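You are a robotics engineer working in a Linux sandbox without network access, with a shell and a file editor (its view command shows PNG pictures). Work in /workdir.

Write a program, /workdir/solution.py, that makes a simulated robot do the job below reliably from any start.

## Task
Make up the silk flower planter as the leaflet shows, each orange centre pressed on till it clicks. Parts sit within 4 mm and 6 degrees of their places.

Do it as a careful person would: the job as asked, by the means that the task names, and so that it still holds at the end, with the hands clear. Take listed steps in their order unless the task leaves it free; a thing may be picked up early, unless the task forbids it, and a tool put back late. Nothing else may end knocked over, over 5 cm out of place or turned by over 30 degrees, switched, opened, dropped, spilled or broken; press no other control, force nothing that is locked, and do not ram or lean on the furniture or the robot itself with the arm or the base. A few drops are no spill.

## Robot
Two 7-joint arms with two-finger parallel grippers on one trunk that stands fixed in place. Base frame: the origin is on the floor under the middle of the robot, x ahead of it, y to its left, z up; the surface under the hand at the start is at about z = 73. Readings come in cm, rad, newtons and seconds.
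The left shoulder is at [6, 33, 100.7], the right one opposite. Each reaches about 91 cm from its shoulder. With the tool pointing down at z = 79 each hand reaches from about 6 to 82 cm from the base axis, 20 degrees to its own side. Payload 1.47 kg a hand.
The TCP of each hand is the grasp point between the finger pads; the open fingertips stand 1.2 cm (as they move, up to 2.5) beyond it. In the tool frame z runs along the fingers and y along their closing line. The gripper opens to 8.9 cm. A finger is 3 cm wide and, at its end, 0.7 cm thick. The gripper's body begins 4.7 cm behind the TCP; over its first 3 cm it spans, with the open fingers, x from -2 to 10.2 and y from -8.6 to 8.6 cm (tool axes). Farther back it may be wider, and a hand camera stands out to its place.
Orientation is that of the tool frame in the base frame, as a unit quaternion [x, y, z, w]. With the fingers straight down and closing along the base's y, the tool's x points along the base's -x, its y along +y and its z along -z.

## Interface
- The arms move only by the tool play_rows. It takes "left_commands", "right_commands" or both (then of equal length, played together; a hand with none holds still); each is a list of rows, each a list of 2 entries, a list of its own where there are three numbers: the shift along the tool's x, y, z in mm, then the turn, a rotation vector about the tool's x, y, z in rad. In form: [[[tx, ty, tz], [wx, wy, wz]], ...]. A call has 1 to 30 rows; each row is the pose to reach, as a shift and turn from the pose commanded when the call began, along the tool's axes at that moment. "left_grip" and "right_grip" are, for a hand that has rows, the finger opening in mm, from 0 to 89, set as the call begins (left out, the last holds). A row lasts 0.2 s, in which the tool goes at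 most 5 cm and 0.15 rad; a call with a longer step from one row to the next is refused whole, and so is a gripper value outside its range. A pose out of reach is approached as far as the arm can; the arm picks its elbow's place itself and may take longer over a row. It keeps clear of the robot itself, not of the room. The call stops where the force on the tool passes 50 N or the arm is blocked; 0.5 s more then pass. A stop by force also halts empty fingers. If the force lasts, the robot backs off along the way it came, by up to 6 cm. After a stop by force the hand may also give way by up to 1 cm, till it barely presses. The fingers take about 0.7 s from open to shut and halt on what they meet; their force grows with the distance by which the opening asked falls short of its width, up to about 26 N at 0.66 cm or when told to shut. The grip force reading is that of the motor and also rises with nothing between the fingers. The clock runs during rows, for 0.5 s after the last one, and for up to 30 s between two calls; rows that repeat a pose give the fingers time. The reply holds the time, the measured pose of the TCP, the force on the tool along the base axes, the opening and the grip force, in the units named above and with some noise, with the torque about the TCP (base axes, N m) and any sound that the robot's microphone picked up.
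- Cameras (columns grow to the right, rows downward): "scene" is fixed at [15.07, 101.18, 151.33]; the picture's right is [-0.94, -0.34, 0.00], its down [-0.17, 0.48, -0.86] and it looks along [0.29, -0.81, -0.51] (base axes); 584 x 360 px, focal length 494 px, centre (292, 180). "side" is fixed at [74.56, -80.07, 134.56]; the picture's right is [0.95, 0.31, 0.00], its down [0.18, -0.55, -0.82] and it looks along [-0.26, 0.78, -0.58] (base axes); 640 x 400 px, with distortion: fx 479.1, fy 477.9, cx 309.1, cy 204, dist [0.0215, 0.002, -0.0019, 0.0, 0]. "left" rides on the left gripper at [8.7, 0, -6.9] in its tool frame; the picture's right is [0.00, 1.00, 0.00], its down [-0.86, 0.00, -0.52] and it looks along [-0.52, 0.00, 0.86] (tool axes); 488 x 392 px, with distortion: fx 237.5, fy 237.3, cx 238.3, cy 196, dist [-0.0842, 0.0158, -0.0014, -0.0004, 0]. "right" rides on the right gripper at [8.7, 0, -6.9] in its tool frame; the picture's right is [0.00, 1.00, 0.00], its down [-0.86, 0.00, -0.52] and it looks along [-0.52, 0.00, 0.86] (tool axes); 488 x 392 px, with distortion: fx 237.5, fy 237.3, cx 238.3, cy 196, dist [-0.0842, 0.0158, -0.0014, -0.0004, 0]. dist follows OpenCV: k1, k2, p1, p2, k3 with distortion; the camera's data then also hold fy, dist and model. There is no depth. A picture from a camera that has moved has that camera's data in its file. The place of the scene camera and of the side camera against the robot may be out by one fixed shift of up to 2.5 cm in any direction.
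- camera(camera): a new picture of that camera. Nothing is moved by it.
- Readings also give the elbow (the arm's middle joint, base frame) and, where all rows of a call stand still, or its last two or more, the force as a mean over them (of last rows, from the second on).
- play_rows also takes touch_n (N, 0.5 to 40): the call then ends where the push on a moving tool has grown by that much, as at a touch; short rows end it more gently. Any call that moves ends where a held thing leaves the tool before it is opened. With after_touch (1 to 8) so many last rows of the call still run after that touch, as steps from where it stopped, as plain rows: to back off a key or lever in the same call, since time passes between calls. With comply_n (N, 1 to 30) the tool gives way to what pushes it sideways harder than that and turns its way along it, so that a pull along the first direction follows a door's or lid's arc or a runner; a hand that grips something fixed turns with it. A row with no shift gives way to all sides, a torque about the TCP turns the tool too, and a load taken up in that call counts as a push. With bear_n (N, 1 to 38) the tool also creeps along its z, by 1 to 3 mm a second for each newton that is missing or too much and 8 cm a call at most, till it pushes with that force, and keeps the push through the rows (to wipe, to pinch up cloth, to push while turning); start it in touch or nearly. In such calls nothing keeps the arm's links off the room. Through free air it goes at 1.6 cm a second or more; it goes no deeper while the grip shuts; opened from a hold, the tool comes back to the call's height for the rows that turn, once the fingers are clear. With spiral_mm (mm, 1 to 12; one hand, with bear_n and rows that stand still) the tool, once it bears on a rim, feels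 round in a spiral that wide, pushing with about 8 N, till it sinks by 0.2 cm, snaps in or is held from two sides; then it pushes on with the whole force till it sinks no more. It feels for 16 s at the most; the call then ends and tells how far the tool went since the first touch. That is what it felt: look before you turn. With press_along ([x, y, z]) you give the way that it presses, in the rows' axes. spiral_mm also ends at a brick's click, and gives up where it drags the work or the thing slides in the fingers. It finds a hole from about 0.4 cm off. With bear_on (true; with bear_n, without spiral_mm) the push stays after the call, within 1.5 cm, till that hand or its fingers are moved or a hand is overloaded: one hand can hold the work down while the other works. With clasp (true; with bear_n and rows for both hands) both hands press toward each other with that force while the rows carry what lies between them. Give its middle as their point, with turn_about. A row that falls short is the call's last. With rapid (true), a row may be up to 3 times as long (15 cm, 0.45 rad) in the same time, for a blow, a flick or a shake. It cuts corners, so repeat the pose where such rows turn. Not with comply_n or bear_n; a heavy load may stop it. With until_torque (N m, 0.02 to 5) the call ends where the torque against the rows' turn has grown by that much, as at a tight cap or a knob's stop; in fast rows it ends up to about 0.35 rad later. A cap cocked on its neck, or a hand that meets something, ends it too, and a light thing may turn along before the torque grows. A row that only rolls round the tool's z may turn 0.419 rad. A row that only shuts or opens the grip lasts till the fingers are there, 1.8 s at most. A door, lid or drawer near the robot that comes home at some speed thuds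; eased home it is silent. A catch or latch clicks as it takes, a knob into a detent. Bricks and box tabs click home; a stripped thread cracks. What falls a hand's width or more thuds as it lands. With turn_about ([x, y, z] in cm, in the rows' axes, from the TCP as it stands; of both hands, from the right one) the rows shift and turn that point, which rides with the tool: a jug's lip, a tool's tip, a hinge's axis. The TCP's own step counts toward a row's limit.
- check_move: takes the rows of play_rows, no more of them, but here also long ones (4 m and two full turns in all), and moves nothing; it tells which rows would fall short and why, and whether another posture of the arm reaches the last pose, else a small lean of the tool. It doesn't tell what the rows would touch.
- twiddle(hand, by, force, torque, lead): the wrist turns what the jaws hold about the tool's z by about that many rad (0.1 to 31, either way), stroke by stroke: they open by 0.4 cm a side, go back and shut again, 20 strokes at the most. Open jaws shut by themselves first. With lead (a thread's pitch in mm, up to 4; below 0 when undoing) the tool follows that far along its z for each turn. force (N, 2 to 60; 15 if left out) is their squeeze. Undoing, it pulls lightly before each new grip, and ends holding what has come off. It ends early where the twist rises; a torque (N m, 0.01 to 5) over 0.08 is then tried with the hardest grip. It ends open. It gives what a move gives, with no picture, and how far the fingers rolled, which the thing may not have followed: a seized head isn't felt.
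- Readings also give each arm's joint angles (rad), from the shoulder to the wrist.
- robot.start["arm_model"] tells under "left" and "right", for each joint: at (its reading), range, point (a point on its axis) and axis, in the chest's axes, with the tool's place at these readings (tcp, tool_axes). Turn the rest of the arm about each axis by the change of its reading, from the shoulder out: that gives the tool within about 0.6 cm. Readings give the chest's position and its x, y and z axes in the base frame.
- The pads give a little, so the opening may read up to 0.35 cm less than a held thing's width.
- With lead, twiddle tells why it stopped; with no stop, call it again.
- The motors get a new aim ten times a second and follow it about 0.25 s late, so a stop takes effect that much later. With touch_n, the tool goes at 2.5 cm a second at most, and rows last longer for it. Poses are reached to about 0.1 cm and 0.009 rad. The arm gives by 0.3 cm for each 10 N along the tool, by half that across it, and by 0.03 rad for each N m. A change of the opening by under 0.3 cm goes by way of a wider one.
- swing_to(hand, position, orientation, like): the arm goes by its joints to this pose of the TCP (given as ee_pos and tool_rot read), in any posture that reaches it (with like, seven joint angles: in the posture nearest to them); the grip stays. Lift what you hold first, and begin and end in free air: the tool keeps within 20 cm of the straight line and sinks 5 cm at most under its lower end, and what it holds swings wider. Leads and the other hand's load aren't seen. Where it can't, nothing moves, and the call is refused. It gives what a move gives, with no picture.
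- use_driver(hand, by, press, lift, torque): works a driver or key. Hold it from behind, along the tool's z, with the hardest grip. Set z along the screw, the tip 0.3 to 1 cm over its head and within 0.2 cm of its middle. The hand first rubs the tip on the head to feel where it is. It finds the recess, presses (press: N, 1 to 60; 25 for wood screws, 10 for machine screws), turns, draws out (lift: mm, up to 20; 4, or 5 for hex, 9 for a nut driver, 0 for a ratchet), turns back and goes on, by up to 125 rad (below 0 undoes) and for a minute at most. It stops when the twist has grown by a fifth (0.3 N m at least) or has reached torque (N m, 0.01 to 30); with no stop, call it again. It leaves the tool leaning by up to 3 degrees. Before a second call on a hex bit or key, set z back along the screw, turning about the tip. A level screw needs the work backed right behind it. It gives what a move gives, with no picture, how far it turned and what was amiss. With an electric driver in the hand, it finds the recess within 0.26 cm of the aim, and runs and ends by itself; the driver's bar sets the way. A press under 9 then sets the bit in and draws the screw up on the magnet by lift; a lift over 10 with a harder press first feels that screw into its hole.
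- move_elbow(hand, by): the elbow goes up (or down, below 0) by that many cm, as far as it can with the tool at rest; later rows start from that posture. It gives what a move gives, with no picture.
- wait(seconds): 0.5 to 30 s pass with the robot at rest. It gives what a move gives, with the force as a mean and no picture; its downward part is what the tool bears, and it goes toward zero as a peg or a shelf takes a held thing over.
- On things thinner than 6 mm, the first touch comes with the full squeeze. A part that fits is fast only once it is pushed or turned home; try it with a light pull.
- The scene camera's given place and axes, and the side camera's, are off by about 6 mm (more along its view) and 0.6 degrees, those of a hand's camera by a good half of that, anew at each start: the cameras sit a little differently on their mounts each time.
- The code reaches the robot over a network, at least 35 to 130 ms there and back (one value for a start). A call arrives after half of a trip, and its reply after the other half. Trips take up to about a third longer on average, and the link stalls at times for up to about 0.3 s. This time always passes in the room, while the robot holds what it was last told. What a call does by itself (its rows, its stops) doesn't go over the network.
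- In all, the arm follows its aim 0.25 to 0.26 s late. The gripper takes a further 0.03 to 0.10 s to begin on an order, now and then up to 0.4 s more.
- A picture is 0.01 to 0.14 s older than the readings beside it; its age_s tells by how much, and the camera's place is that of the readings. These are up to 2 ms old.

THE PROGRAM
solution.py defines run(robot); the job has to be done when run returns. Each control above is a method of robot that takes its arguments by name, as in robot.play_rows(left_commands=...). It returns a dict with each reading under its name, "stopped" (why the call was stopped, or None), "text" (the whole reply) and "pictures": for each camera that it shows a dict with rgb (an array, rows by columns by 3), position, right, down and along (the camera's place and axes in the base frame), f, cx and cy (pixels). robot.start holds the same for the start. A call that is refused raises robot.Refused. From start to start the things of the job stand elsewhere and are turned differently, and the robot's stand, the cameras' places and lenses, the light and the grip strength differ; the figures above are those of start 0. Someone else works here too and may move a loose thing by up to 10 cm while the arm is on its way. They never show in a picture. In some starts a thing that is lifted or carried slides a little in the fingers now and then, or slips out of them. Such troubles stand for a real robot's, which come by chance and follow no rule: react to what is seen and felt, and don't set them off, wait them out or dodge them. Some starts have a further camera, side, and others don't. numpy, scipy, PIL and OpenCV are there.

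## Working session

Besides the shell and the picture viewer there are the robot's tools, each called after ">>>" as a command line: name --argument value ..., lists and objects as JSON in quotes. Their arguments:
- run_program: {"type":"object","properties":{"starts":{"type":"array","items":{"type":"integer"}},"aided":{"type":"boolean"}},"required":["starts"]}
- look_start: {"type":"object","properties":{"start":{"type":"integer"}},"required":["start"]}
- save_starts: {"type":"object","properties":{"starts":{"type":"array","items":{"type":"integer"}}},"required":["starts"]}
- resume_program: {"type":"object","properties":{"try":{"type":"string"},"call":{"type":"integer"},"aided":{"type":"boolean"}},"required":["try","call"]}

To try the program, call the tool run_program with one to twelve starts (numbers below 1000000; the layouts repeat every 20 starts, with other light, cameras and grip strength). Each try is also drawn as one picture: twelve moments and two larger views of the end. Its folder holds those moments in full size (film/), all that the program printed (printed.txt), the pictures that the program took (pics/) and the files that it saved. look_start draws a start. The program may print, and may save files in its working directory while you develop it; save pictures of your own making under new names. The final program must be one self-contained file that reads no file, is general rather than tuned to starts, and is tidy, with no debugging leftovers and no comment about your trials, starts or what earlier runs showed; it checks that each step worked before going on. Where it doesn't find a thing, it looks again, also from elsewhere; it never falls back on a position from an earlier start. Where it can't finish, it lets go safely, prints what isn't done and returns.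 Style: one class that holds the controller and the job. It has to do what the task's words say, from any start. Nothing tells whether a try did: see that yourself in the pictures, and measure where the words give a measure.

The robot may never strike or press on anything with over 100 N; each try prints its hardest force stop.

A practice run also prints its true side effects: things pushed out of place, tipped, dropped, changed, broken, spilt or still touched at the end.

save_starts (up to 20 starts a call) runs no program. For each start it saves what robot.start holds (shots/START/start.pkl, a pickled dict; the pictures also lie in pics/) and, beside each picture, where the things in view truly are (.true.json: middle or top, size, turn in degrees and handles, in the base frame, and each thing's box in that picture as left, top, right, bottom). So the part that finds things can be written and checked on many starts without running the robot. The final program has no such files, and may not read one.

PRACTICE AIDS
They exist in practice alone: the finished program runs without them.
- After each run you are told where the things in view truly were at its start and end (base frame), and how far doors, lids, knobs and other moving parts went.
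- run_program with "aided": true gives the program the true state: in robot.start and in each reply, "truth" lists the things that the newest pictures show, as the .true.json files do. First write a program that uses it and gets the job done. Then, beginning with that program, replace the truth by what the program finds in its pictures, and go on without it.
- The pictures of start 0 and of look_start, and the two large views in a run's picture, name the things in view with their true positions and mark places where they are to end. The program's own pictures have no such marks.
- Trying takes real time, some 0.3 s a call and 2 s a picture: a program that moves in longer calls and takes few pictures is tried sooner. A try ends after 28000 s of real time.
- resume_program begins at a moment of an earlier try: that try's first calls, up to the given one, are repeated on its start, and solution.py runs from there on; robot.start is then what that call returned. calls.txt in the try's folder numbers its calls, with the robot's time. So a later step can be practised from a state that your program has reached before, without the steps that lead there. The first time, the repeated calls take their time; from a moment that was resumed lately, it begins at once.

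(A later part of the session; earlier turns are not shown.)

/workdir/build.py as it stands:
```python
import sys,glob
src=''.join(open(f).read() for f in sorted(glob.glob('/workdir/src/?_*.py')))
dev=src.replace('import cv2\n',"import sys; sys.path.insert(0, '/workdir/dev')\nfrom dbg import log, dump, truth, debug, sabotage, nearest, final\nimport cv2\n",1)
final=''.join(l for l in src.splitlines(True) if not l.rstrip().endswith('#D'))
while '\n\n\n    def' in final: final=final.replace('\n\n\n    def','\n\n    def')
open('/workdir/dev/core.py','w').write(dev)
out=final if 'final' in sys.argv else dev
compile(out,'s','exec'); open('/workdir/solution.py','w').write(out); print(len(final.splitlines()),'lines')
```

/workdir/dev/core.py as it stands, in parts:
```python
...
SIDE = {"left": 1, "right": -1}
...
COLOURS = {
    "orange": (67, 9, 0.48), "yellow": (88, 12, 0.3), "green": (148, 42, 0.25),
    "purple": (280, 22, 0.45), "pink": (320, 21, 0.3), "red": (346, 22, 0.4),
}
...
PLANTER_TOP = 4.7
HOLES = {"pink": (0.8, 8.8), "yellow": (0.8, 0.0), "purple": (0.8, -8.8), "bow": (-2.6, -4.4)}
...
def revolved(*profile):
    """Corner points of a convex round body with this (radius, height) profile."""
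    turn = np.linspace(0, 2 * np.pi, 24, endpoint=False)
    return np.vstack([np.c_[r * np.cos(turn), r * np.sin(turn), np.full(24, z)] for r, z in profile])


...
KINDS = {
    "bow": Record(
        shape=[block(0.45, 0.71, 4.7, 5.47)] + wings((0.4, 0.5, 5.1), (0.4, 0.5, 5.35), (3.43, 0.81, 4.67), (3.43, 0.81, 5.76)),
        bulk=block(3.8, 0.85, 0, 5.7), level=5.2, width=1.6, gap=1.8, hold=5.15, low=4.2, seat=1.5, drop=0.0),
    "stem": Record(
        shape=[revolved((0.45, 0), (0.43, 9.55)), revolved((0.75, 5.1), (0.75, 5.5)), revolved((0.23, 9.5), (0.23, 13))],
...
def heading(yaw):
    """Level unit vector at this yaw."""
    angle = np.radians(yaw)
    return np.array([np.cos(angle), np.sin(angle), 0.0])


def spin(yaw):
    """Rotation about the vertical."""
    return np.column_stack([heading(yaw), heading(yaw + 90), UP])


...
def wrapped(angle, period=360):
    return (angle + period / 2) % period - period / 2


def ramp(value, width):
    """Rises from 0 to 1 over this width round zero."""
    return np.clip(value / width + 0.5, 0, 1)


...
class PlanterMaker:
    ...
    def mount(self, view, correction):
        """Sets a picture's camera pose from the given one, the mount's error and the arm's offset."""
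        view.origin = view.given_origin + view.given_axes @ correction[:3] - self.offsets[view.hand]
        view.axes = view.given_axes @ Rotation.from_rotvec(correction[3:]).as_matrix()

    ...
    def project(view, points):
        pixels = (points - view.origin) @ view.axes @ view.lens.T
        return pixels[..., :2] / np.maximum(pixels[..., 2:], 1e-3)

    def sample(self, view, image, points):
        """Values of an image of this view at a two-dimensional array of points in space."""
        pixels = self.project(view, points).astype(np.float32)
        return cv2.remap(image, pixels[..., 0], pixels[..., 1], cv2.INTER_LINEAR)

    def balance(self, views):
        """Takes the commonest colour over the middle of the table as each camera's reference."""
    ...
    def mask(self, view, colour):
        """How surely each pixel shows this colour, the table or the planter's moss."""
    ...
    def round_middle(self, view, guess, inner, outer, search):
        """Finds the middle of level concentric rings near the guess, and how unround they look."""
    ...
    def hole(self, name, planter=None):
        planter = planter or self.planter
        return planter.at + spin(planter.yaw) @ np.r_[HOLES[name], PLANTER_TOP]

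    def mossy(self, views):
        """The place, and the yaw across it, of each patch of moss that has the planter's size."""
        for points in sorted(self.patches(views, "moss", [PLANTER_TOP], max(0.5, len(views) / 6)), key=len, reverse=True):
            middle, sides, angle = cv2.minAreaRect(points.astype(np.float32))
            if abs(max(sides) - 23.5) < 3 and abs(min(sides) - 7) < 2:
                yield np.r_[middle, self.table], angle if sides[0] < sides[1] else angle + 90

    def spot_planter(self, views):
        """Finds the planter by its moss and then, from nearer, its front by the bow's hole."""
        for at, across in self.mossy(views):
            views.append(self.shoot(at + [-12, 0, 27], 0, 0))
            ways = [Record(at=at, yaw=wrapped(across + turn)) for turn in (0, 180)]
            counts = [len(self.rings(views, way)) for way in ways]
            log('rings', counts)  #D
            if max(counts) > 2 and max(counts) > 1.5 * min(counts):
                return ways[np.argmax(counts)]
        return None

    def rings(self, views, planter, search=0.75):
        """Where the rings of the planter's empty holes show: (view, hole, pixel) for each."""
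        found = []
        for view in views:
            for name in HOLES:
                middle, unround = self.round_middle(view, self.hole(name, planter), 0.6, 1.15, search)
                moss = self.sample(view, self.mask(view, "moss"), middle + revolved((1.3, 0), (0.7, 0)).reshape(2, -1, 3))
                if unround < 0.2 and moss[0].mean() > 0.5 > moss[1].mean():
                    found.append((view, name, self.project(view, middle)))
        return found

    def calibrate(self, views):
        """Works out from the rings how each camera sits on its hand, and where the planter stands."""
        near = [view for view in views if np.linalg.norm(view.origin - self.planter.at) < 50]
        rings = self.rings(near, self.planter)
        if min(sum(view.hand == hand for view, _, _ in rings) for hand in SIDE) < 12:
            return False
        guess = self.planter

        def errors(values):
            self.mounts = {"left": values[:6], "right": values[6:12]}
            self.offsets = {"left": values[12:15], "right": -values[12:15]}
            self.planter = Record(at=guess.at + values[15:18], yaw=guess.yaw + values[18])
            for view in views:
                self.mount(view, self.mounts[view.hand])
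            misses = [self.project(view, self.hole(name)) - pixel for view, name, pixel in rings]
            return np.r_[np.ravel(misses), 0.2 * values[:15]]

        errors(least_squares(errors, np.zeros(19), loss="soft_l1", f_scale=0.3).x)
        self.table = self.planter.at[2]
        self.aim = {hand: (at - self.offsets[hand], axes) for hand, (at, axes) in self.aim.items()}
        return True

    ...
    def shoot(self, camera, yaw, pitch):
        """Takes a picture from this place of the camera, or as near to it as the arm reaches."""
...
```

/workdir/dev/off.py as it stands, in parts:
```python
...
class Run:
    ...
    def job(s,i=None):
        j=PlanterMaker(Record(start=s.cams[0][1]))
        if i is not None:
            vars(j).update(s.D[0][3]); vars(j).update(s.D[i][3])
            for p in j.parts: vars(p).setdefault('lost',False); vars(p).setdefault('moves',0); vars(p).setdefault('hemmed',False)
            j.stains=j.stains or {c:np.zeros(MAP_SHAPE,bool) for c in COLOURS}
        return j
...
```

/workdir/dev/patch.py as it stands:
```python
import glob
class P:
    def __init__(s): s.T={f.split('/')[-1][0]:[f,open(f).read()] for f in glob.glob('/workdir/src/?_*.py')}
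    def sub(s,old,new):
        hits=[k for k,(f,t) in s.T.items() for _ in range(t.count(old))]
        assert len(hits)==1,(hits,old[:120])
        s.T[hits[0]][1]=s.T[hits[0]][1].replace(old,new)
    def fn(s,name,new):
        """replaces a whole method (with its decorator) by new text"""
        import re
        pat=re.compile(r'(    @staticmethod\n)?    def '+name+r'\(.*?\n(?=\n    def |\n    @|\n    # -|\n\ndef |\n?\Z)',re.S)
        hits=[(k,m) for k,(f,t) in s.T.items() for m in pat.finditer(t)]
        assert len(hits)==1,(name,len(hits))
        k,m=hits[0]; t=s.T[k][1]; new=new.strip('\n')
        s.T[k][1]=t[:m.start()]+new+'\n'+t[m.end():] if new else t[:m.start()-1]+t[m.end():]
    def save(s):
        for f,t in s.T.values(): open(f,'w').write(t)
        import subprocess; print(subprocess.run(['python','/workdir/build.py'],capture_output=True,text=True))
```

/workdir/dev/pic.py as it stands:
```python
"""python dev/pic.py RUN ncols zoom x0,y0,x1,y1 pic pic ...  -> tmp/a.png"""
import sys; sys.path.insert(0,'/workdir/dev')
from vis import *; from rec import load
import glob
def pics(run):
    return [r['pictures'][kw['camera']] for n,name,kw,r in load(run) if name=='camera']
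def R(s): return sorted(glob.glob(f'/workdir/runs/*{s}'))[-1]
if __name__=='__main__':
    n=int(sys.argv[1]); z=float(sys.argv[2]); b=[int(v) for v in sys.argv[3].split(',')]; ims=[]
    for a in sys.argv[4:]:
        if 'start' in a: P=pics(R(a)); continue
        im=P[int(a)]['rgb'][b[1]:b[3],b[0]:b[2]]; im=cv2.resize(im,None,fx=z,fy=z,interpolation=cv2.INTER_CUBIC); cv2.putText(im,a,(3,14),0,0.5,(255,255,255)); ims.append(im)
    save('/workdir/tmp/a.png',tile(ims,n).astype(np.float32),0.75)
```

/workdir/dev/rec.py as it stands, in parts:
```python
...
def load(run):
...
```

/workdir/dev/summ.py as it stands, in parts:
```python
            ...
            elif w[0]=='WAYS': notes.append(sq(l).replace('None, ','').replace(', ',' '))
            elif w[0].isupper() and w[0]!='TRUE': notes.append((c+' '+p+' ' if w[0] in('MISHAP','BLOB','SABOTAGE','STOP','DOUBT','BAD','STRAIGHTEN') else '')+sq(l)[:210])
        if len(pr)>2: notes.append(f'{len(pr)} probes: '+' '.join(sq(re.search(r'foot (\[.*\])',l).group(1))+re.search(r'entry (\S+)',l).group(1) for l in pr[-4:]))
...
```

View /workdir/tmp/a.png

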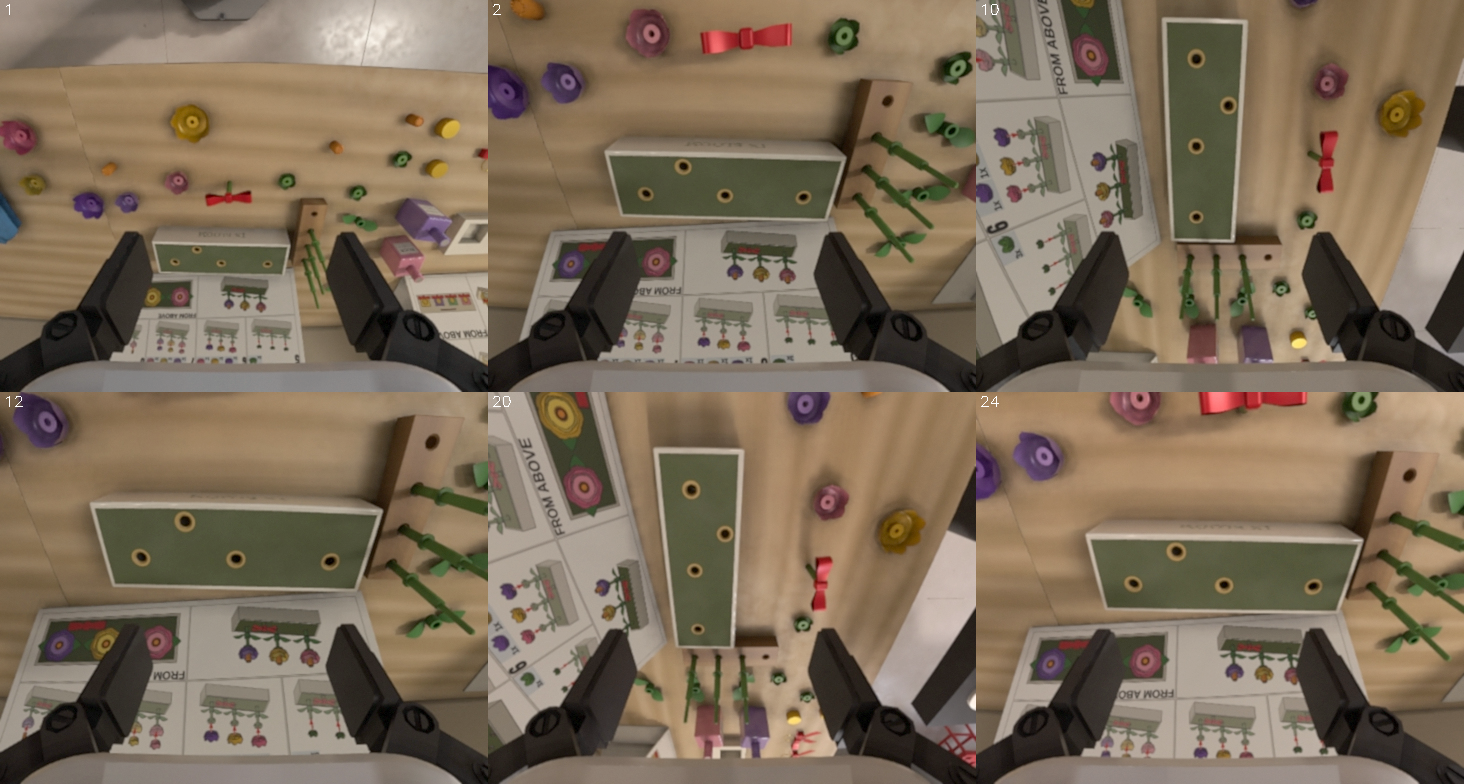

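```bash
cd /workdir && awk '/#238 /,/#253 /' runs/025_start1262/log.txt | grep -v check | cut -c1-130; grep -E "DOUBT|ring |PLANTER" runs/025_start1262/log.txt; python dev/pic.py 3 0.9 0,0,488,392 025_start1262 29 53 54; python - <<'E'
import sys,glob; sys.path.insert(0,'/workdir/dev')
from rec import load
import numpy as np
for run in sorted(glob.glob('/workdir/runs/0*')):
    try: L=load(run)
    except Exception: continue
    last=None
    for n,name,kw,rep in L:
        T=[t for t in rep.get('truth',[]) or [] if 'planter' in t['name']]
        if T:
            c=np.array(T[0]['centre'])
            if last is not None and np.linalg.norm(c-last)>0.5: print(run[14:],n,rep.get('time'),c-last)
            last=c
E
```

```text
  #238 t396 l n16 [32.31, 8.49, 77.18] F [0.0, -0.4, 0.0] w 5.74   
  #239 t400 l n17 [32.3, 8.57, 75.92] F [0.0, 0.5, -0.2] w 5.74 {'touch_n': 2.5} stopped in row 16 (left hand): touch;  
  #240 t402 l n3 [32.29, 8.57, 75.92] F [0.3, 0.3, -1.1] w 6.54 {'left_grip': 65.4}  
  #241 t403 l n5 [32.29, 8.58, 78.26] F [-0.2, -0.5, -0.4] w 6.54   
PLAN bow ['bow'] [ 44.1 -10.   73.2] left 0 0
  #243 t410 l n27 [34.01, 54.1, 103.97] F [0.1, 0.4, -0.1] w 8.86 {'left_grip': 89.0}  
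  grasp [ 41.6 -16.   77.3  54.2  35.    0. ] 11.6
  #245 t416 l n26 [41.59, -15.96, 82.81] F [-0.1, -0.6, -0.1] w 3.36 {'left_grip': 34.0}  
  #246 pic54 left
  last look 0.0 0.5
  #247 t420 l n17 [41.64, -15.91, 77.33] F [-0.5, -0.1, 0.2] w 3.36 {'touch_n': 4}  
  #248 t420 l n1 [41.62, -15.91, 77.34] F [-0.4, 0.1, 0.6] w 3.36   
  #249 t421 l n1 [41.7, -16.0, 77.33] F [-0.3, -0.2, 0.1] w 3.36   
  #250 t422 l n3 [41.7, -15.97, 77.21] F [-0.2, 0.9, 0.6] w 0.56 {'left_grip': 5.0}  
  BAD GRASP True 0.56
  #251 t424 l n3 [41.71, -15.97, 77.21] F [0.6, 0.0, -0.4] w 3.35 {'left_grip': 34.0}  
  #252 t425 l n6 [41.62, -16.08, 82.82] F [-0.9, 1.0, 0.7] w 3.35   
MISHAP the red bow could not be gripped
  #254 t431 l n25 [34.02, 54.18, 103.77] F [0.0, -0.5, 0.5] w 8.88 {'left_grip': 89.0}  
  #256 t436 l n19 [39.25, -11.76, 94.79] F [-0.4, 0.1, -0.2] w 8.88 {'left_grip': 89.0}  
  #257 pic55 left
  #259 t440 l n19 [33.99, 53.9, 103.95] F [-1.2, -0.5, 0.4] w 8.88 {'left_grip': 89.0}  
  #261 t445 l n20 [44.53, -15.54, 94.58] F [-1.3, 0.3, 0.2] w 8.88 {'left_grip': 89.0}  
  #262 pic56 left
  #264 t450 l n20 [33.79, 54.17, 103.85] F [-0.1, -0.2, -0.3] w 8.88 {'left_grip': 89.0}  
  #266 t455 l n19 [44.03, -9.74, 96.42] F [-0.4, -0.8, -0.1] w 8.88 {'left_grip': 89.0}  
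  #267 pic57 left
  #269 t460 l n19 [33.9, 53.84, 104.07] F [-0.7, -0.1, -0.2] w 8.88 {'left_grip': 89.0}  
  #271 t464 l n15 [32.82, 7.6, 87.92] F [0.2, 0.6, -0.3] w 8.88 {'left_grip': 89.0}  
  #272 pic58 left
  #274 t468 l n14 [37.72, 4.41, 87.53] F [-0.4, -0.8, 0.2] w 8.88 {'left_grip': 89.0}  
  #275 pic59 left
  #277 t471 l n14 [41.11, 9.23, 87.64] F [-0.6, 0.1, -0.7] w 8.88 {'left_grip': 89.0}  
  #278 pic60 left
  BLOB bow [37.   8.4 75.8] 887 3
  WAYS [(54, 0.0, None, 0.6), (126, 5.8, None, 0.53), (90, 2.5, None, 0.51), (85, 2.6, None, 0.3), (61, 0.2, None, 0.73)]
  FOUND bow [39.5 11.8 73.2] tilt 61 None 0.73 TRUE None
MISHAP the red bow could not be taken to its place
  #280 t482 l n21 [33.99, 54.15, 103.83] F [0.2, -0.9, 0.3] w 8.88 {'left_grip': 89.0}  
  #282 t486 l n14 [34.21, 9.97, 94.57] F [0.4, 0.8, -0.6] w 8.88 {'left_grip': 89.0}  
  #283 pic61 left
  #285 t490 l n14 [34.36, 54.09, 104.31] F [0.4, -0.1, 0.4] w 8.88 {'left_grip': 89.0}  
  #287 t494 l n15 [39.52, 6.37, 94.5] F [0.3, -0.2, 1.0] w 8.88 {'left_grip': 89.0}  
  #288 pic62 left
  #290 t497 l n15 [34.19, 54.01, 103.84] F [-0.1, -0.5, 0.2] w 8.88 {'left_grip': 89.0}  
  #292 t502 l n18 [44.98, 10.82, 94.74] F [-0.5, 0.6, -0.3] w 8.88 {'left_grip': 89.0}  
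  #293 pic63 left
  #295 t507 l n18 [33.93, 54.05, 103.95] F [0.7, 0.5, -0.3] w 8.88 {'left_grip': 89.0}  
  #297 t510 l n9 [30.13, 39.32, 88.41] F [-0.2, -0.1, -0.2] w 8.88 {'left_grip': 89.0}  
  #298 pic64 left
  #300 t513 l n11 [32.22, 36.12, 87.79] F [0.6, 0.1, 0.9] w 8.88 {'left_grip': 89.0}  
  #301 pic65 left
  #303 t516 l n15 [33.03, 40.46, 88.3] F [-0.5, 0.1, -0.5] w 8.88 {'left_grip': 89.0}  
  #304 pic66 left
  BLOB bow [31.4 40.2 75.9] 182 3
  WAYS [(85, 0.4, None, 0.53), (85, 0.4, None, 0.5), (90, 2.6, None, 0.42), (85, 0.4, None, 0.42), (80, 0.0, None, 0.44)]
  #306 t527 l n20 [33.12, 13.92, 88.06] F [0.8, 0.9, 0.3] w 8.88 {'left_grip': 89.0}  
  #307 t529 l n7 [33.31, 7.39, 87.87] F [0.0, -0.1, 0.4] w 8.88 {'left_grip': 89.0}  
  #308 pic67 left
  #310 t532 l n14 [38.17, 3.95, 87.78] F [0.6, 0.2, 0.7] w 8.88 {'left_grip': 89.0}  
  #311 pic68 left
  #313 t536 l n14 [41.44, 8.89, 87.91] F [-0.5, 1.0, -0.3] w 8.88 {'left_grip': 89.0}  
  #314 pic69 left
  BLOB bow [37.3  8.1 75.8] 393 3
  WAYS [(54, 0.0, None, 0.61), (126, 5.8, None, 0.53), (90, 2.6, None, 0.51), (85, 2.7, None, 0.3), (60, 0.2, None, 0.74)]
  FOUND bow [39.6 11.8 73.2] tilt 60 None 0.74 TRUE None
MISHAP the red bow could not be taken to its place
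  #316 t547 l n21 [33.93, 53.99, 103.72] F [0.0, -0.2, -0.2] w 8.88 {'left_grip': 89.0}  
  #318 t550 l n14 [34.53, 10.16, 94.68] F [-0.7, 0.7, -0.4] w 8.88 {'left_grip': 89.0}  
  #319 pic70 left
  #321 t554 l n14 [34.11, 53.99, 103.79] F [0.5, 0.8, 0.7] w 8.88 {'left_grip': 89.0}  
  #323 t558 l n15 [39.6, 6.49, 94.65] F [-0.1, 0.0, 0.3] w 8.88 {'left_grip': 89.0}  
  #324 pic71 left
  #326 t562 l n15 [34.03, 54.03, 104.17] F [0.1, -0.1, 0.2] w 8.88 {'left_grip': 89.0}  
  #328 t566 l n18 [44.96, 10.88, 94.37] F [0.4, -0.4, 0.8] w 8.88 {'left_grip': 89.0}  
  #329 pic72 left
  #331 t571 l n18 [34.02, 53.9, 103.98] F [-0.8, 0.8, -0.9] w 8.88 {'left_grip': 89.0}  
  #333 t574 l n9 [30.55, 38.65, 89.01] F [0.3, -0.9, -0.6] w 8.88 {'left_grip': 89.0}  
  #334 pic73 left
  #336 t577 l n11 [32.97, 35.69, 88.26] F [0.4, 0.1, -0.2] w 8.88 {'left_grip': 89.0}  
  #337 pic74 left
  #339 t581 l n15 [33.7, 39.98, 88.85] F [0.0, 0.9, -0.2] w 8.88 {'left_grip': 89.0}  
  #340 pic75 left
  BLOB bow [32.  39.7 76.4] 136 3
  WAYS [(180, 5.8, None, 0.71), (85, 0.4, None, 0.5), (90, 2.7, None, 0.44), (180, 5.8, None, 0.67), (178, 5.9, None, 0.67)]
  FOUND bow [32.5 45.6 78.7] tilt 180 None 0.67 TRUE None
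MISHAP the red bow could not be taken to its place
  #342 t595 l n21 [32.72, 45.7, 96.67] F [-0.5, 0.0, -0.5] w 8.88 {'left_grip': 89.0}  
  #343 pic76 left
  #345 t596 l n4 [32.56, 45.72, 96.72] F [-1.4, -0.1, 0.6] w 8.88 {'left_grip': 89.0}  
  #346 pic77 left
  #348 t601 l n18 [37.55, 43.39, 94.77] F [-0.5, 0.5, 0.0] w 8.88 {'left_grip': 89.0}  
  #349 pic78 left
  #351 t606 l n15 [26.15, 49.29, 91.36] F [0.5, 0.9, -0.5] w 8.88 {'left_grip': 89.0}  
  #352 pic79 left
  #354 t609 l n10 [30.09, 49.0, 86.35] F [0.2, -0.3, 0.9] w 8.88 {'left_grip': 89.0}  
  #355 pic80 left
  #357 t611 l n6 [33.42, 48.52, 85.24] F [0.3, -0.6, 0.5] w 8.88 {'left_grip': 89.0}  
  #358 pic81 left
  BLOB bow [28.3 52.7 74.5] 157 3
  WAYS [(132, 5.5, None, 0.49), (132, 5.5, None, 0.49), (180, 5.8, None, 0.48), (180, 5.8, None, 0.43), (172, 5.8, None, 0.61)]
  #360 t619 l n16 [34.02, 53.94, 103.99] F [-1.1, -0.5, -0.7] w 8.88 {'left_grip': 89.0}  
  #362 t621 l n6 [30.41, 49.3, 91.19] F [-0.6, 0.1, -0.2] w 8.88 {'left_grip': 89.0}  
  #363 pic82 left
  #365 t624 l n8 [32.15, 46.62, 90.34] F [0.8, -0.5, 0.0] w 8.88 {'left_grip': 89.0}  
  #366 pic83 left
  #368 t628 l n15 [28.97, 50.3, 92.53] F [-0.7, -1.3, -0.1] w 8.88 {'left_grip': 89.0}  
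  #369 pic84 left
  BLOB bow [31.3 50.7 78.6] 122 3
  WAYS [(90, 3.4, None, 0.43), (70, 1.7, None, 0.42), (180, 5.8, None, 0.41), (180, 5.8, None, 0.41), (175, 6.1, None, 0.42)]
  #371 t638 l n20 [30.31, 60.44, 88.17] F [-0.2, 0.1, -0.4] w 8.88 {'left_grip': 89.0}  
  #372 pic85 left
  #374 t641 l n8 [32.89, 59.35, 86.24] F [0.7, -0.3, 0.2] w 8.88 {'left_grip': 89.0}  
  #375 pic86 left
  #377 t645 l n15 [29.64, 63.03, 88.32] F [-0.5, 0.3, 0.8] w 8.88 {'left_grip': 89.0}  
  #378 pic87 left
  BLOB bow [32.  63.4 74.4] 102 3
  WAYS [(180, 5.8, None, 0.46), (85, 0.4, None, 0.4), (85, 0.4, None, 0.29), (180, 5.8, None, 0.45), (167, 5.8, None, 0.48)]
  FOUND bow [32.5 55.7 78.8] tilt 172 None 0.61 TRUE None
MISHAP the red bow could not be taken to its place
  #380 t655 l n21 [32.6, 48.19, 96.69] F [-0.1, 0.2, 0.3] w 8.88 {'left_grip': 89.0}  
  #381 pic88 left
  #383 t658 l n8 [32.47, 54.04, 97.48] F [-0.1, -0.6, -0.4] w 8.88 {'left_grip': 89.0}  
  #384 pic89 left
  #386 t661 l n13 [32.43, 48.11, 96.63] F [0.0, -0.2, -0.5] w 8.88 {'left_grip': 89.0}  
  #387 pic90 left
  #389 t666 l n17 [27.69, 51.36, 88.21] F [-0.7, 0.3, -0.2] w 8.88 {'left_grip': 89.0}  
  #390 pic91 left
  #392 t669 l n8 [29.18, 48.65, 87.75] F [0.1, 0.4, -0.4] w 8.88 {'left_grip': 89.0}  
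  #393 pic92 left
  #395 t672 l n15 [30.31, 53.04, 88.35] F [0.6, -0.1, 0.0] w 8.88 {'left_grip': 89.0}  
  #396 pic93 left
  BLOB bow [28.5 52.7 75.8] 288 3
  WAYS [(180, 5.8, None, 0.44), (85, 0.4, None, 0.4), (85, 0.4, None, 0.4), (180, 5.8, None, 0.42), (161, 5.7, None, 0.43)]
  #398 t683 l n20 [29.9, 61.77, 88.35] F [-0.4, -0.6, -0.5] w 8.88 {'left_grip': 89.0}  
  #399 t685 l n6 [29.9, 63.54, 88.4] F [-0.1, -0.2, -0.3] w 8.88 {'left_grip': 89.0}  
  #400 pic94 left
  #402 t690 l n20 [30.94, 62.87, 88.41] F [0.3, 1.1, -0.4] w 8.88 {'left_grip': 89.0}  
  #403 t694 l n18 [31.9, 62.28, 88.39] F [-0.2, 0.1, 1.1] w 8.88 {'left_grip': 89.0}  
  #404 pic95 left
  #406 t698 l n15 [29.11, 63.38, 90.0] F [0.2, -0.1, 0.8] w 8.88 {'left_grip': 89.0}  
  #407 pic96 left
  BLOB bow [31.5 63.8 75.9] 1317 3
  WAYS [(85, 0.4, None, 0.56), (180, 5.8, None, 0.49), (56, 0.2, None, 0.38), (85, 0.4, None, 0.44), (173, 5.8, None, 0.48)]
  #409 t708 l n20 [30.5, 61.66, 97.03] F [0.5, 0.4, 0.8] w 8.88 {'left_grip': 89.0}  
  #410 pic97 left
  #412 t710 l n8 [33.05, 60.81, 95.26] F [0.0, 0.1, -0.1] w 8.88 {'left_grip': 89.0}  
  #413 pic98 left
  #415 t714 l n15 [29.8, 64.4, 97.23] F [-0.5, 0.1, -0.3] w 8.88 {'left_grip': 89.0}  
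  #416 pic99 left
  BLOB bow [32.2 64.8 83.4] 79 3
  WAYS [(180, 5.8, None, 0.72), (85, 0.4, None, 0.45), (85, 0.4, None, 0.4), (180, 5.8, None, 0.72), (179, 5.9, None, 0.72)]
  FOUND bow [32.6 66.5 78.7] tilt 180 None 0.72 TRUE None
MISHAP the red bow could not be taken to its place
FINAL 0 parts; 
  #418 t726 l n21 [34.03, 54.22, 104.05] F [-0.1, 0.7, 0.2] w 8.88 {'left_grip': 89.0}  
  ring [-0.31 -0.58  0.  ] 0.8
  DOUBT
021_start842 577 1002.3 [1.1 0.1 0. ]
025_start1262 247 419.6 [ 5.8 -0.1  0. ]
```

View /workdir/tmp/a.png

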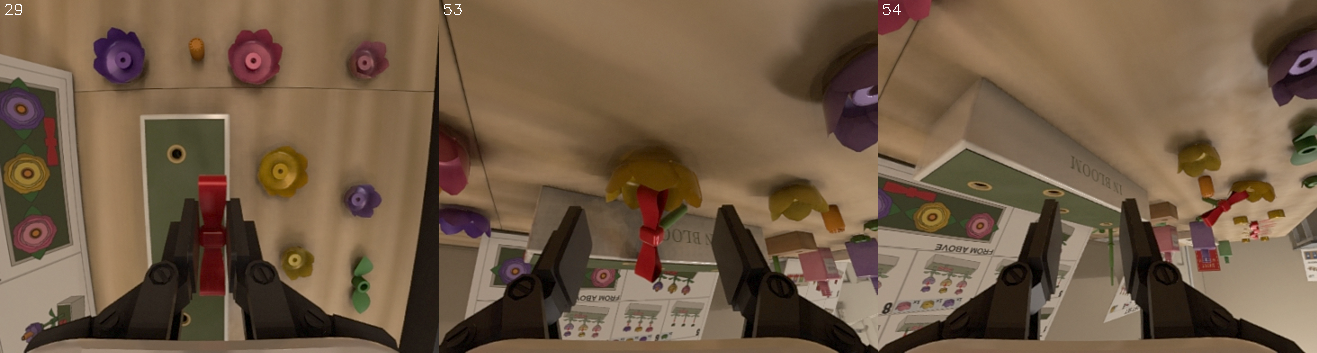

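```bash
cd /workdir && W=520 python dev/summ.py 025_start1241 025_start1346 | cut -c1-600 | head -9; for s in 1283 1325 1367 1388 1409 1433; do echo "== $s $(grep -E 'SABOTAGE|MISHAP|FINAL' runs/025_start$s/log.txt | sed -E 's/\[[^]]*\]//; s/MISHAP the //; s/SABOTAGE/SAB/' | grep -v 'slipped out' | tr '\n' ';' | cut -c1-420)"; done
```

```text
== 025_start1241 #298 t546 2 plans | Stopped because the red bow could not be taken to its place. Steps not done: bow, stem, leaf, calyx, large, small, centre.
  #102 bow ['bow'] [54.3 13.1 73.] right 0 0 | #115 pic29 SABOTAGE bow [-3.4 -0.9 7.8] -11 | #118 pic29 MISHAP the red bow slipped out of the fingers | #137 pic35 BLOB bow [58.2 -9.3 74.5] 57 3 | WAYS [(85 0.4 0.5) (60 0.5 0.25) (60 0.5 0.25) (85 0.4 0.5) (77 0.3 0.58)] | FOUND bow [59.5 -4.6 73.2] tilt 77 None 0.58 TRUE None | #137 pic35 MISHAP the red bow could not be taken to its place | #157 pic41 BLOB bow [58.1 -9.4 74.2] 42 3 | WAYS [(85 0.4 0.5) (57 0.1 0.25) (57 0.1 0.25) (85 0.4 0.49) (78 0.3 0.58)] | #167 pic44 BLOB bow [60.7 -10.4 74.2] 49 3 | WAYS [
== 025_start1346 #368 t627 6 plans | Stopped because the green stem could not be taken to its place. Steps not done: stem, leaf, calyx, large, small, centre.
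  #107 large [] [63.6 -4.4 73.] right 8 0 | #122 pic26 SABOTAGE large [-21.8 -13.4 1.2] -8 | #125 pic26 MISHAP the purple large slipped out of the fingers | #150 pic32 BLOB large [32.6 -9.4 75.1] 2533 3 | WAYS [(0 0.0 0.84) (180 2.9 0.75) (180 1.8 0.66) (0 0.0 0.84) (1 0.0 0.84)] | FOUND large [32.6 -9.5 73.] tilt 0 None 0.84 TRUE ([-0.1, -0.0], 0.0, 'yaw', 82.0, 'tilt', 0)
  #166 bow ['bow'] [47.6 9.5 73.] left 0 90 | 4 probes: [-0.01 0.06]-0.22 [0.03 0.01]-0.14 [-0.08 0.04]-0.24 [-0.12 0.04]-3.19
  #231 stem ['purple'] [58.2 25.9 73.5] left 0 0 | #244 pic46 SABOTAGE stem [13.5 16.8 6.1] 17 | #247 pic46 MISHAP the green stem slipped out of the fingers | #266 pic52 BLOB stem [64.7 14.6 74.1] 624 3 | WAYS [(87 0.5 0.71) (87 0.5 0.7) (87 0.5 0.63) (87 0.5 0.71) (90 0.7 0.75)] | FOUND stem [67.8 19.4 73.7] tilt 90 None 0.75 TRUE ([-0.0, 0.1], -0.3, 'yaw', 58.0, 'tilt', 90) | #266 pic52 MISHAP the green stem could not be taken to its place | #286 pic58 BLOB stem [64.6 14.3 74.] 518 3 | WAYS [(87 0.5 0.7) (87 0.5 0.7) (87 0.5 0.62) (87 0.5 0.7) (91 0.8 0.75)] | FO
== 1283 SAB bow  -17;bow would not go into its place;SAB stem  4;MISHAP there is no room for the fingers at the calyx;SAB small  -3;FINAL 15 parts; pin leaf yaw0, yel leaf yaw1, pur leaf yaw0;
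== 1325 SAB centre  -17;SAB small  -1;FINAL 15 parts; pin leaf yaw-1, yel leaf yaw-1, pur leaf yaw-1;
== 1367 leaf would not go into its place;purple large is not where it was;SAB small  20;SAB centre  3;FINAL 15 parts; pin leaf yaw2, yel leaf yaw1, pur leaf yaw0;
== 1388 SAB bow  -2;SAB stem  6;SAB leaf  4;SAB centre  10;FINAL 15 parts; pin leaf yaw0, yel leaf yaw0, pur leaf yaw0;
== 1409 SAB bow  3;SAB leaf  -23;green leaf could not be taken to its place;SAB calyx  -7;SAB small  -14;FINAL 15 parts; pin leaf yaw0, yel leaf yaw0, pur leaf yaw0;
== 1433 SAB centre  1;FINAL 15 parts; pin leaf yaw0, yel leaf yaw1, pur leaf yaw-1;
```

```bash
cd /workdir && python dev/pic.py 4 1.3 110,60,380,290 025_start1241 33 35 025_start1346 50 52; grep -B12 -m1 "would not go" runs/025_start1367/log.txt | grep -E "probe" | tail -3 | cut -c1-120;  awk '/PLAN leaf/{b=""} {b=b"\n"$0} /would not go/{print b; exit}' runs/025_start1367/log.txt | grep -E "PLAN|probe|slip|grasp|setting|inspect" | cut -c1-110 | sed 's/  */ /g' | head -24
```

```text
  probe [-0.2  -0.22] foot [-0.23 -0.22] over seat 3.55 over entry -3.5 
  probe [0.18 0.25] foot [0.29 0.2 ] over seat 3.53 over entry -3.52 
  probe [0.03 0.4 ] foot [0.06 0.37] over seat 3.54 over entry -3.51 
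PLAN leaf ['pink'] [48. 15.1 73. ] right 0 0
 inspect leaf [ 0.17 -0.18 0. ] -0.6 0.85
 grasp [ 48. 14.9 75.6 -70.6 0. 0. ] 0.3
 setting pink [ 65.9 -10.8 83.1 -89.6 -0. 0. ] 0.5
 slip [0.1 0. 0. ] w 1.82
 probe [0. 0.] foot [-0.02 0.04] over seat 3.51 over entry -3.54 
 probe [ 0.03 -0.1 ] foot [-0.01 -0.16] over seat 3.53 over entry -3.52 
 probe [ 0.08 -0.02] foot [ 0.11 -0.06] over seat 3.51 over entry -3.54 
 probe [0.03 0.15] foot [0.04 0.1 ] over seat 3.52 over entry -3.53 
 probe [-0.12 -0.05] foot [-0.1 -0.02] over seat 3.52 over entry -3.53 
 probe [-0.05 0.2 ] foot [0.03 0.26] over seat 3.53 over entry -3.52 
 probe [-0.12 0.15] foot [-0.11 0.07] over seat 3.52 over entry -3.53 
 probe [ 0.08 -0.25] foot [ 0.13 -0.2 ] over seat 3.52 over entry -3.53 
 probe [0.18 0.1 ] foot [0.12 0.12] over seat 3.5 over entry -3.55 
 probe [-0.1 0.23] foot [-0.1 0.26] over seat 3.54 over entry -3.51 
 probe [-0.12 -0.2 ] foot [-0.06 -0.22] over seat 3.52 over entry -3.53 
 probe [-0.2 -0.12] foot [-0.12 -0.08] over seat 3.52 over entry -3.53 
 probe [ 0.03 -0.35] foot [ 0.03 -0.34] over seat 3.52 over entry -3.53 
 probe [0.23 0. ] foot [ 0.15 -0.05] over seat 3.52 over entry -3.53 
 probe [-0.2 0.15] foot [-0.2 0.15] over seat 3.52 over entry -3.53 
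 probe [-0.2 -0.22] foot [-0.23 -0.22] over seat 3.55 over entry -3.5 
 probe [0.18 0.25] foot [0.29 0.2 ] over seat 3.53 over entry -3.52 
 probe [0.03 0.4 ] foot [0.06 0.37] over seat 3.54 over entry -3.51 
```

View /workdir/tmp/a.png

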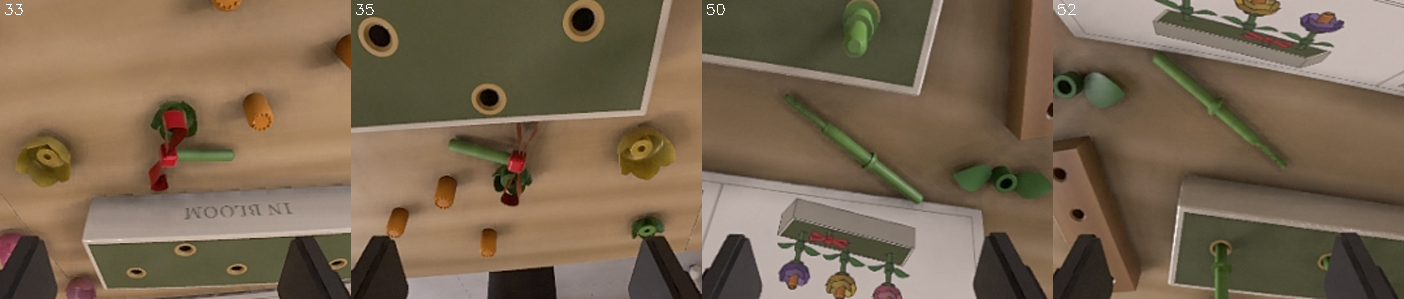

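```bash
cd /workdir && export OMP_NUM_THREADS=1 OPENBLAS_NUM_THREADS=1 && cat > tmp/p52.py <<'E'
import sys; sys.path.insert(0,'/workdir/dev')
from patch import P
p=P()
p.fn('spot_planter','''    def spot_planter(self, views):
        """Finds the planter by its moss and then, from nearer, its front by the bow's hole."""
        for at, across in self.mossy(views):
            views.append(self.shoot(at + [-12, 0, 27], 0, 0))
            ways = [Record(at=at, yaw=wrapped(across + turn)) for turn in (0, 180)]
            matches = [self.match_holes(views[-1], way) for way in ways]
            scores = [rings.sum() for _, rings in matches]
            log('rings', np.round(scores, 2))  #D
            if max(scores) > 2.5 and np.ptp(scores) > 0.35:
                front = np.argmax(scores)
                return Record(at=at + matches[front][0], yaw=ways[front].yaw)
        return None

    def ringlike(self, view, middles):
        """How much each of these places looks like the ring of a hole: moss round it and none on it."""
        around, upon = (self.sample(view, self.mask(view, "moss"), middles[:, None] + revolved((radius, 0))).mean(1)
                        for radius in (1.3, 0.7))
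        return around * (1 - upon)

    def match_holes(self, view, planter):
        """The shift of the planter that best lays its holes on rings in the view, and how ringlike each is then."""
        steps = np.arange(-2.5, 2.6, 0.25)
        shifts = np.array(list(product(steps, steps, [0])))
        rings = np.array([self.ringlike(view, self.hole(name, planter) + shifts) for name in HOLES])
        best = rings.sum(0).argmax()
        return shifts[best], rings[:, best]
''')
p.fn('rings','''    def rings(self, views):
        """Where the rings of the planter's empty holes show: (view, hole, pixel) for each."""
        found = []
        for view in views:
            shift = self.match_holes(view, self.planter)[0]
            for name in HOLES:
                middle, unround = self.round_middle(view, self.hole(name) + shift, 0.6, 1.15, 0.6)
                if unround < 0.2 and self.ringlike(view, middle[None])[0] > 0.4:
                    found.append((view, name, self.project(view, middle)))
        return found
''')
p.sub('''        near = [view for view in views if np.linalg.norm(view.origin - self.planter.at) < 50]
        rings = self.rings(near, self.planter)
''','''        rings = self.rings([view for view in views if np.linalg.norm(view.origin - self.planter.at) < 50])
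        log('ring counts', [sum(view.hand == hand for view, _, _ in rings) for hand in SIDE])  #D
''')
p.save()
E
python tmp/p52.py; python build.py; python dev/lint.py
cat > tmp/t53.py <<'E'
import sys; sys.path.insert(0,'/workdir/dev')
from off import *
rng=np.random.default_rng(int(sys.argv[2])); K=float(sys.argv[3])
runs=sorted(sum([glob.glob('/workdir/runs/'+a+'*') for a in sys.argv[1].split(',')],[]))[int(sys.argv[2])::2]
for run in runs:
    r=Run(run[14:]); j=r.job(); msgs=[]; core.log=lambda *a: msgs.append(a[1])
    n=min(r.D[0][2] if r.D else 25,26); V=[r.view(j,k) for k in range(n)]
    e={h:np.r_[rng.normal(0,0.2*K,3),rng.normal(0,np.radians(0.25*K),3)] for h in SIDE}
    for v in V:
        v.given_origin=v.given_origin+v.given_axes@e[v.hand][:3]; v.given_axes=v.given_axes@Rotation.from_rotvec(e[v.hand][3:]).as_matrix(); j.mount(v,np.zeros(6))
    j.balance(V[:2]); j.shoot=lambda *a:V[2]; j.planter=j.spot_planter(V[:2])
    if not j.planter: print(run[14:],'NO PLANTER',msgs); continue
    g=j.planter; j.balance(V); ok=j.calibrate(V)
    T=[t for t in next(rep['truth'] for _,_,_,rep in r.L if any('planter' in t['name'] for t in rep.get('truth') or [])) if 'planter' in t['name']][0]
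    err=np.linalg.norm(j.planter.at[:2]-T['centre'][:2]); ye=wrapped(j.planter.yaw-T['yaw']-90)
    print(run[23:],ok,*msgs,round(np.linalg.norm(g.at[:2]-T['centre'][:2]),1),round(err,2),round(j.planter.at[2],2),round(ye,1),end=' | ',flush=True)
E
(timeout 570 python tmp/t53.py 020,021,025 0 1 > tmp/d0.txt 2>&1 & timeout 570 python tmp/t53.py 020,021,025 1 1 > tmp/d1.txt 2>&1; wait); cat tmp/d0.txt tmp/d1.txt
```

```text
CompletedProcess(args=['python', '/workdir/build.py'], returncode=0, stdout='1585 lines\n', stderr='')
1585 lines
undefined self. set() unused methods set()
undefined names set() unused set()
long lines []
609 True [3.3  3.79] [30, 21] 0.6 0.05 72.94 -0.0 | 653 True [3.29 3.92] [33, 20] 0.5 0.06 72.95 -0.1 | 020_start681 NO PLANTER []
723 True [3.72 3.28] [34, 22] 0.5 0.07 73.06 0.3 | 020_start768 NO PLANTER []
817 True [3.19 3.8 ] [30, 25] 0.4 0.01 72.96 0.0 | 021_start1007 NO PLANTER []
842 True [3.7  3.29] [30, 33] 0.3 0.1 73.0 -0.2 | 886 True [3.29 3.86] [34, 23] 0.5 0.04 73.0 0.0 | 932 True [3.64 3.04] [30, 26] 0.7 0.03 72.98 0.2 | 975 True [3.29 3.78] [28, 27] 0.6 0.03 73.02 -0.0 | 025_start1241 NO PLANTER []
1283 True [3.44 3.06] [33, 20] 0.3 0.08 73.01 0.3 | 1325 True [3.13 3.67] [26, 28] 0.7 0.06 72.99 -0.1 | 025_start1367 NO PLANTER []
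1409 True [3.29 3.78] [26, 18] 0.3 0.06 73.0 -0.0 | 630 True [2.85 3.31] [24, 25] 0.2 0.03 72.98 -0.0 | 020_start667 NO PLANTER []
020_start700 NO PLANTER []
744 True [3.1  3.61] [28, 25] 0.6 0.03 73.0 -0.3 | 796 True [3.16 3.58] [28, 20] 0.4 0.08 72.99 -0.3 | 020_start838 NO PLANTER []
1029 True [2.88 3.29] [29, 23] 0.4 0.02 73.0 -0.0 | 865 True [3.01 3.6 ] [28, 27] 0.3 0.08 72.97 -0.1 | 911 True [2.71 3.32] [33, 22] 0.6 0.03 73.0 0.0 | 954 True [3.3 3.8] [32, 25] 0.4 0.01 73.0 -0.5 | 999 True [3.28 3.74] [31, 20] 0.9 0.06 73.01 0.3 | 1262 True [3.29 3.8 ] [29, 29] 0.5 0.07 72.99 -0.2 | 1304 True [3.13 3.59] [24, 16] 0.8 0.07 72.97 -0.3 | 1346 True [3.73 3.26] [25, 19] 0.4 0.02 72.97 0.0 | 025_start1388 NO PLANTER []
1433 True [3.31 3.81] [36, 26] 0.5 0.05 72.95 -0.1 | 
```

```bash
cd /workdir && export OMP_NUM_THREADS=1 OPENBLAS_NUM_THREADS=1 && python - <<'E'
import sys; sys.path.insert(0,'/workdir/dev')
from patch import P
p=P()
p.sub("return around * (1 - upon)","return ramp(around - 0.55, 0.3) * (1 - upon)")
p.sub("np.ptp(scores) > 0.35","np.ptp(scores) > 0.4")
p.save()
s=open('tmp/t53.py').read()
s=s.replace("n=min(r.D[0][2] if r.D else 25,26)","txt=open(run+'/log.txt').read(); m=txt[:txt.rfind('\\nrings')].count(' pic')-1; n=min(r.D[0][2] if r.D else 25,30)")
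s=s.replace("j.balance(V[:2]); j.shoot=lambda *a:V[2]; j.planter=j.spot_planter(V[:2])","j.balance(V[:m]); j.shoot=lambda *a:V[m]; j.planter=j.spot_planter(V[:m])")
s=s.replace("print(run[23:],ok,*msgs,round(np.linalg.norm(g.at[:2]-T['centre'][:2]),1),round(err,2),round(j.planter.at[2],2),round(ye,1),end=' | ',flush=True)","print(run[23:],'' if ok else 'FAIL',f'{max(msgs[0]):.1f}/{min(msgs[0]):.1f}',min(msgs[-1]),*([round(err,2),round(j.planter.at[2],2),round(ye,1)] if err>0.12 or abs(ye)>0.6 else []),end='|',flush=True)")
open('tmp/t53.py','w').write(s)
E
(timeout 570 python tmp/t53.py 018,020,021,025 0 1.3 > tmp/d0.txt 2>&1 & timeout 570 python tmp/t53.py 018,020,021,025 1 1.3 > tmp/d1.txt 2>&1; wait); cat tmp/d0.txt tmp/d1.txt
```

```text
CompletedProcess(args=['python', '/workdir/build.py'], returncode=0, stdout='1585 lines\n', stderr='')
329  3.7/2.7 17|371  3.9/2.9 17|439  3.6/2.6 19 0.14 72.98 0.2|018_start507 NO PLANTER []
542  4.0/3.0 23|574  3.5/2.5 21|609  4.0/3.0 21|653  4.0/2.9 20|681  3.7/2.7 22|723  4.0/3.0 23|768  4.0/2.9 22|817  3.6/2.6 25|1007  3.9/3.0 24|842  4.0/3.0 29|886  4.0/3.0 22|932  4.0/3.0 26|975  4.0/3.0 27|1241  4.0/3.0 29|1283  3.4/2.5 21|1325  3.8/3.0 28|1367  3.8/2.9 21|1409  3.9/2.9 18|350  4.0/3.0 23|393  4.0/3.0 14|465  4.0/3.0 22|526  4.0/3.0 23|561  4.0/3.0 20|592  4.0/3.0 26|630  3.8/2.8 24|667  3.5/2.6 23|700  4.0/3.0 23|744  4.0/2.9 25|796  4.0/3.0 20|838  4.0/3.0 28 0.14 72.96 -0.3|1029  3.6/2.7 23|865  3.8/2.9 27|911  3.8/2.9 20|954  4.0/3.0 26|999  3.5/2.5 20|1262  4.0/3.0 29|1304  4.0/2.9 16|1346  3.5/2.5 17|1388  3.9/3.0 16|1433  3.9/2.8 27|
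```

```bash
cd /workdir && export OMP_NUM_THREADS=1 OPENBLAS_NUM_THREADS=1 && cat > tmp/t54.py <<'E'
import sys; sys.path.insert(0,'/workdir/dev')
from off import *
rng=np.random.default_rng(0)
def stat(j,v,at):
    x,y=np.mgrid[-3:3.1:0.5,-11:11.1:0.5]
    pts=at+np.dstack([x,y,PLANTER_TOP+0*x])@spin(j.planter.yaw).T
    o=j.sample(v,v.open,pts); moss=j.sample(v,j.mask(v,'moss'),pts)
    any_=np.max([moss]+[j.sample(v,j.mask(v,c),pts) for c in COLOURS],axis=0)
    return o.mean(), j.sample(v,j.mask(v,'table'),pts).sum()/o.sum(), 1-any_.sum()/o.sum()
R_=[]
for run in sorted(glob.glob('/workdir/runs/020*')+glob.glob('/workdir/runs/025*'))[int(sys.argv[1])::2]:
    r=Run(run[14:])
    for i,(tag,call,npic,st,kw) in enumerate(r.D):
        if tag!='hover': continue
        j=r.job(i); v=r.view(j,npic-1); row=[list(KINDS).index(kw['part'].kind),*stat(j,v,j.planter.at)]
        for d in (3,6): row+=stat(j,v,j.planter.at+d*heading(rng.uniform(0,360)))[1:]
        R_.append(row)
np.save(f'tmp/r{sys.argv[1]}.npy',R_)
E
(python tmp/t54.py 0 & python tmp/t54.py 1; wait); python - <<'E'
import numpy as np
np.set_printoptions(precision=2,suppress=True,linewidth=200)
R=np.vstack([np.load(f'/workdir/tmp/r{i}.npy') for i in (0,1)])
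for k in range(7):
    r=R[R[:,0]==k]; print(k,len(r),'open min',r[:,1].min().round(2),'| true: table max',r[:,2].max().round(2),'other 50/max',np.percentile(r[:,3],[50,100]),'| 3cm table 10/50',np.percentile(r[:,4],[10,50]),'other',np.percentile(r[:,5],[10,50]),'| 6cm',np.percentile(r[:,6],[10,50]),np.percentile(r[:,7],[10,50]))
E
```

```text
0 23 open min 0.44 | true: table max 0.0 other 50/max [0.07 0.09] | 3cm table 10/50 [0.   0.11] other [0.08 0.29] | 6cm [0.01 0.36] [0.2  0.62]
1 58 open min 0.37 | true: table max 0.0 other 50/max [0.08 0.15] | 3cm table 10/50 [0.05 0.14] other [0.19 0.36] | 6cm [0.09 0.38] [0.31 0.65]
2 55 open min 0.56 | true: table max 0.0 other 50/max [0.06 0.15] | 3cm table 10/50 [0.   0.12] other [0.11 0.27] | 6cm [0.   0.45] [0.11 0.55]
3 54 open min 0.54 | true: table max 0.0 other 50/max [0.07 0.09] | 3cm table 10/50 [0.01 0.16] other [0.15 0.32] | 6cm [0.11 0.42] [0.34 0.58]
4 54 open min 0.61 | true: table max 0.0 other 50/max [0.06 0.1 ] | 3cm table 10/50 [0.03 0.1 ] other [0.15 0.23] | 6cm [0.05 0.28] [0.21 0.5 ]
5 54 open min 0.81 | true: table max 0.0 other 50/max [0.08 0.11] | 3cm table 10/50 [0.03 0.07] other [0.13 0.21] | 6cm [0.08 0.21] [0.23 0.35]
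6 54 open min 0.82 | true: table max 0.0 other 50/max [0.08 0.11] | 3cm table 10/50 [0.06 0.12] other [0.16 0.27] | 6cm [0.11 0.23] [0.26 0.39]
```

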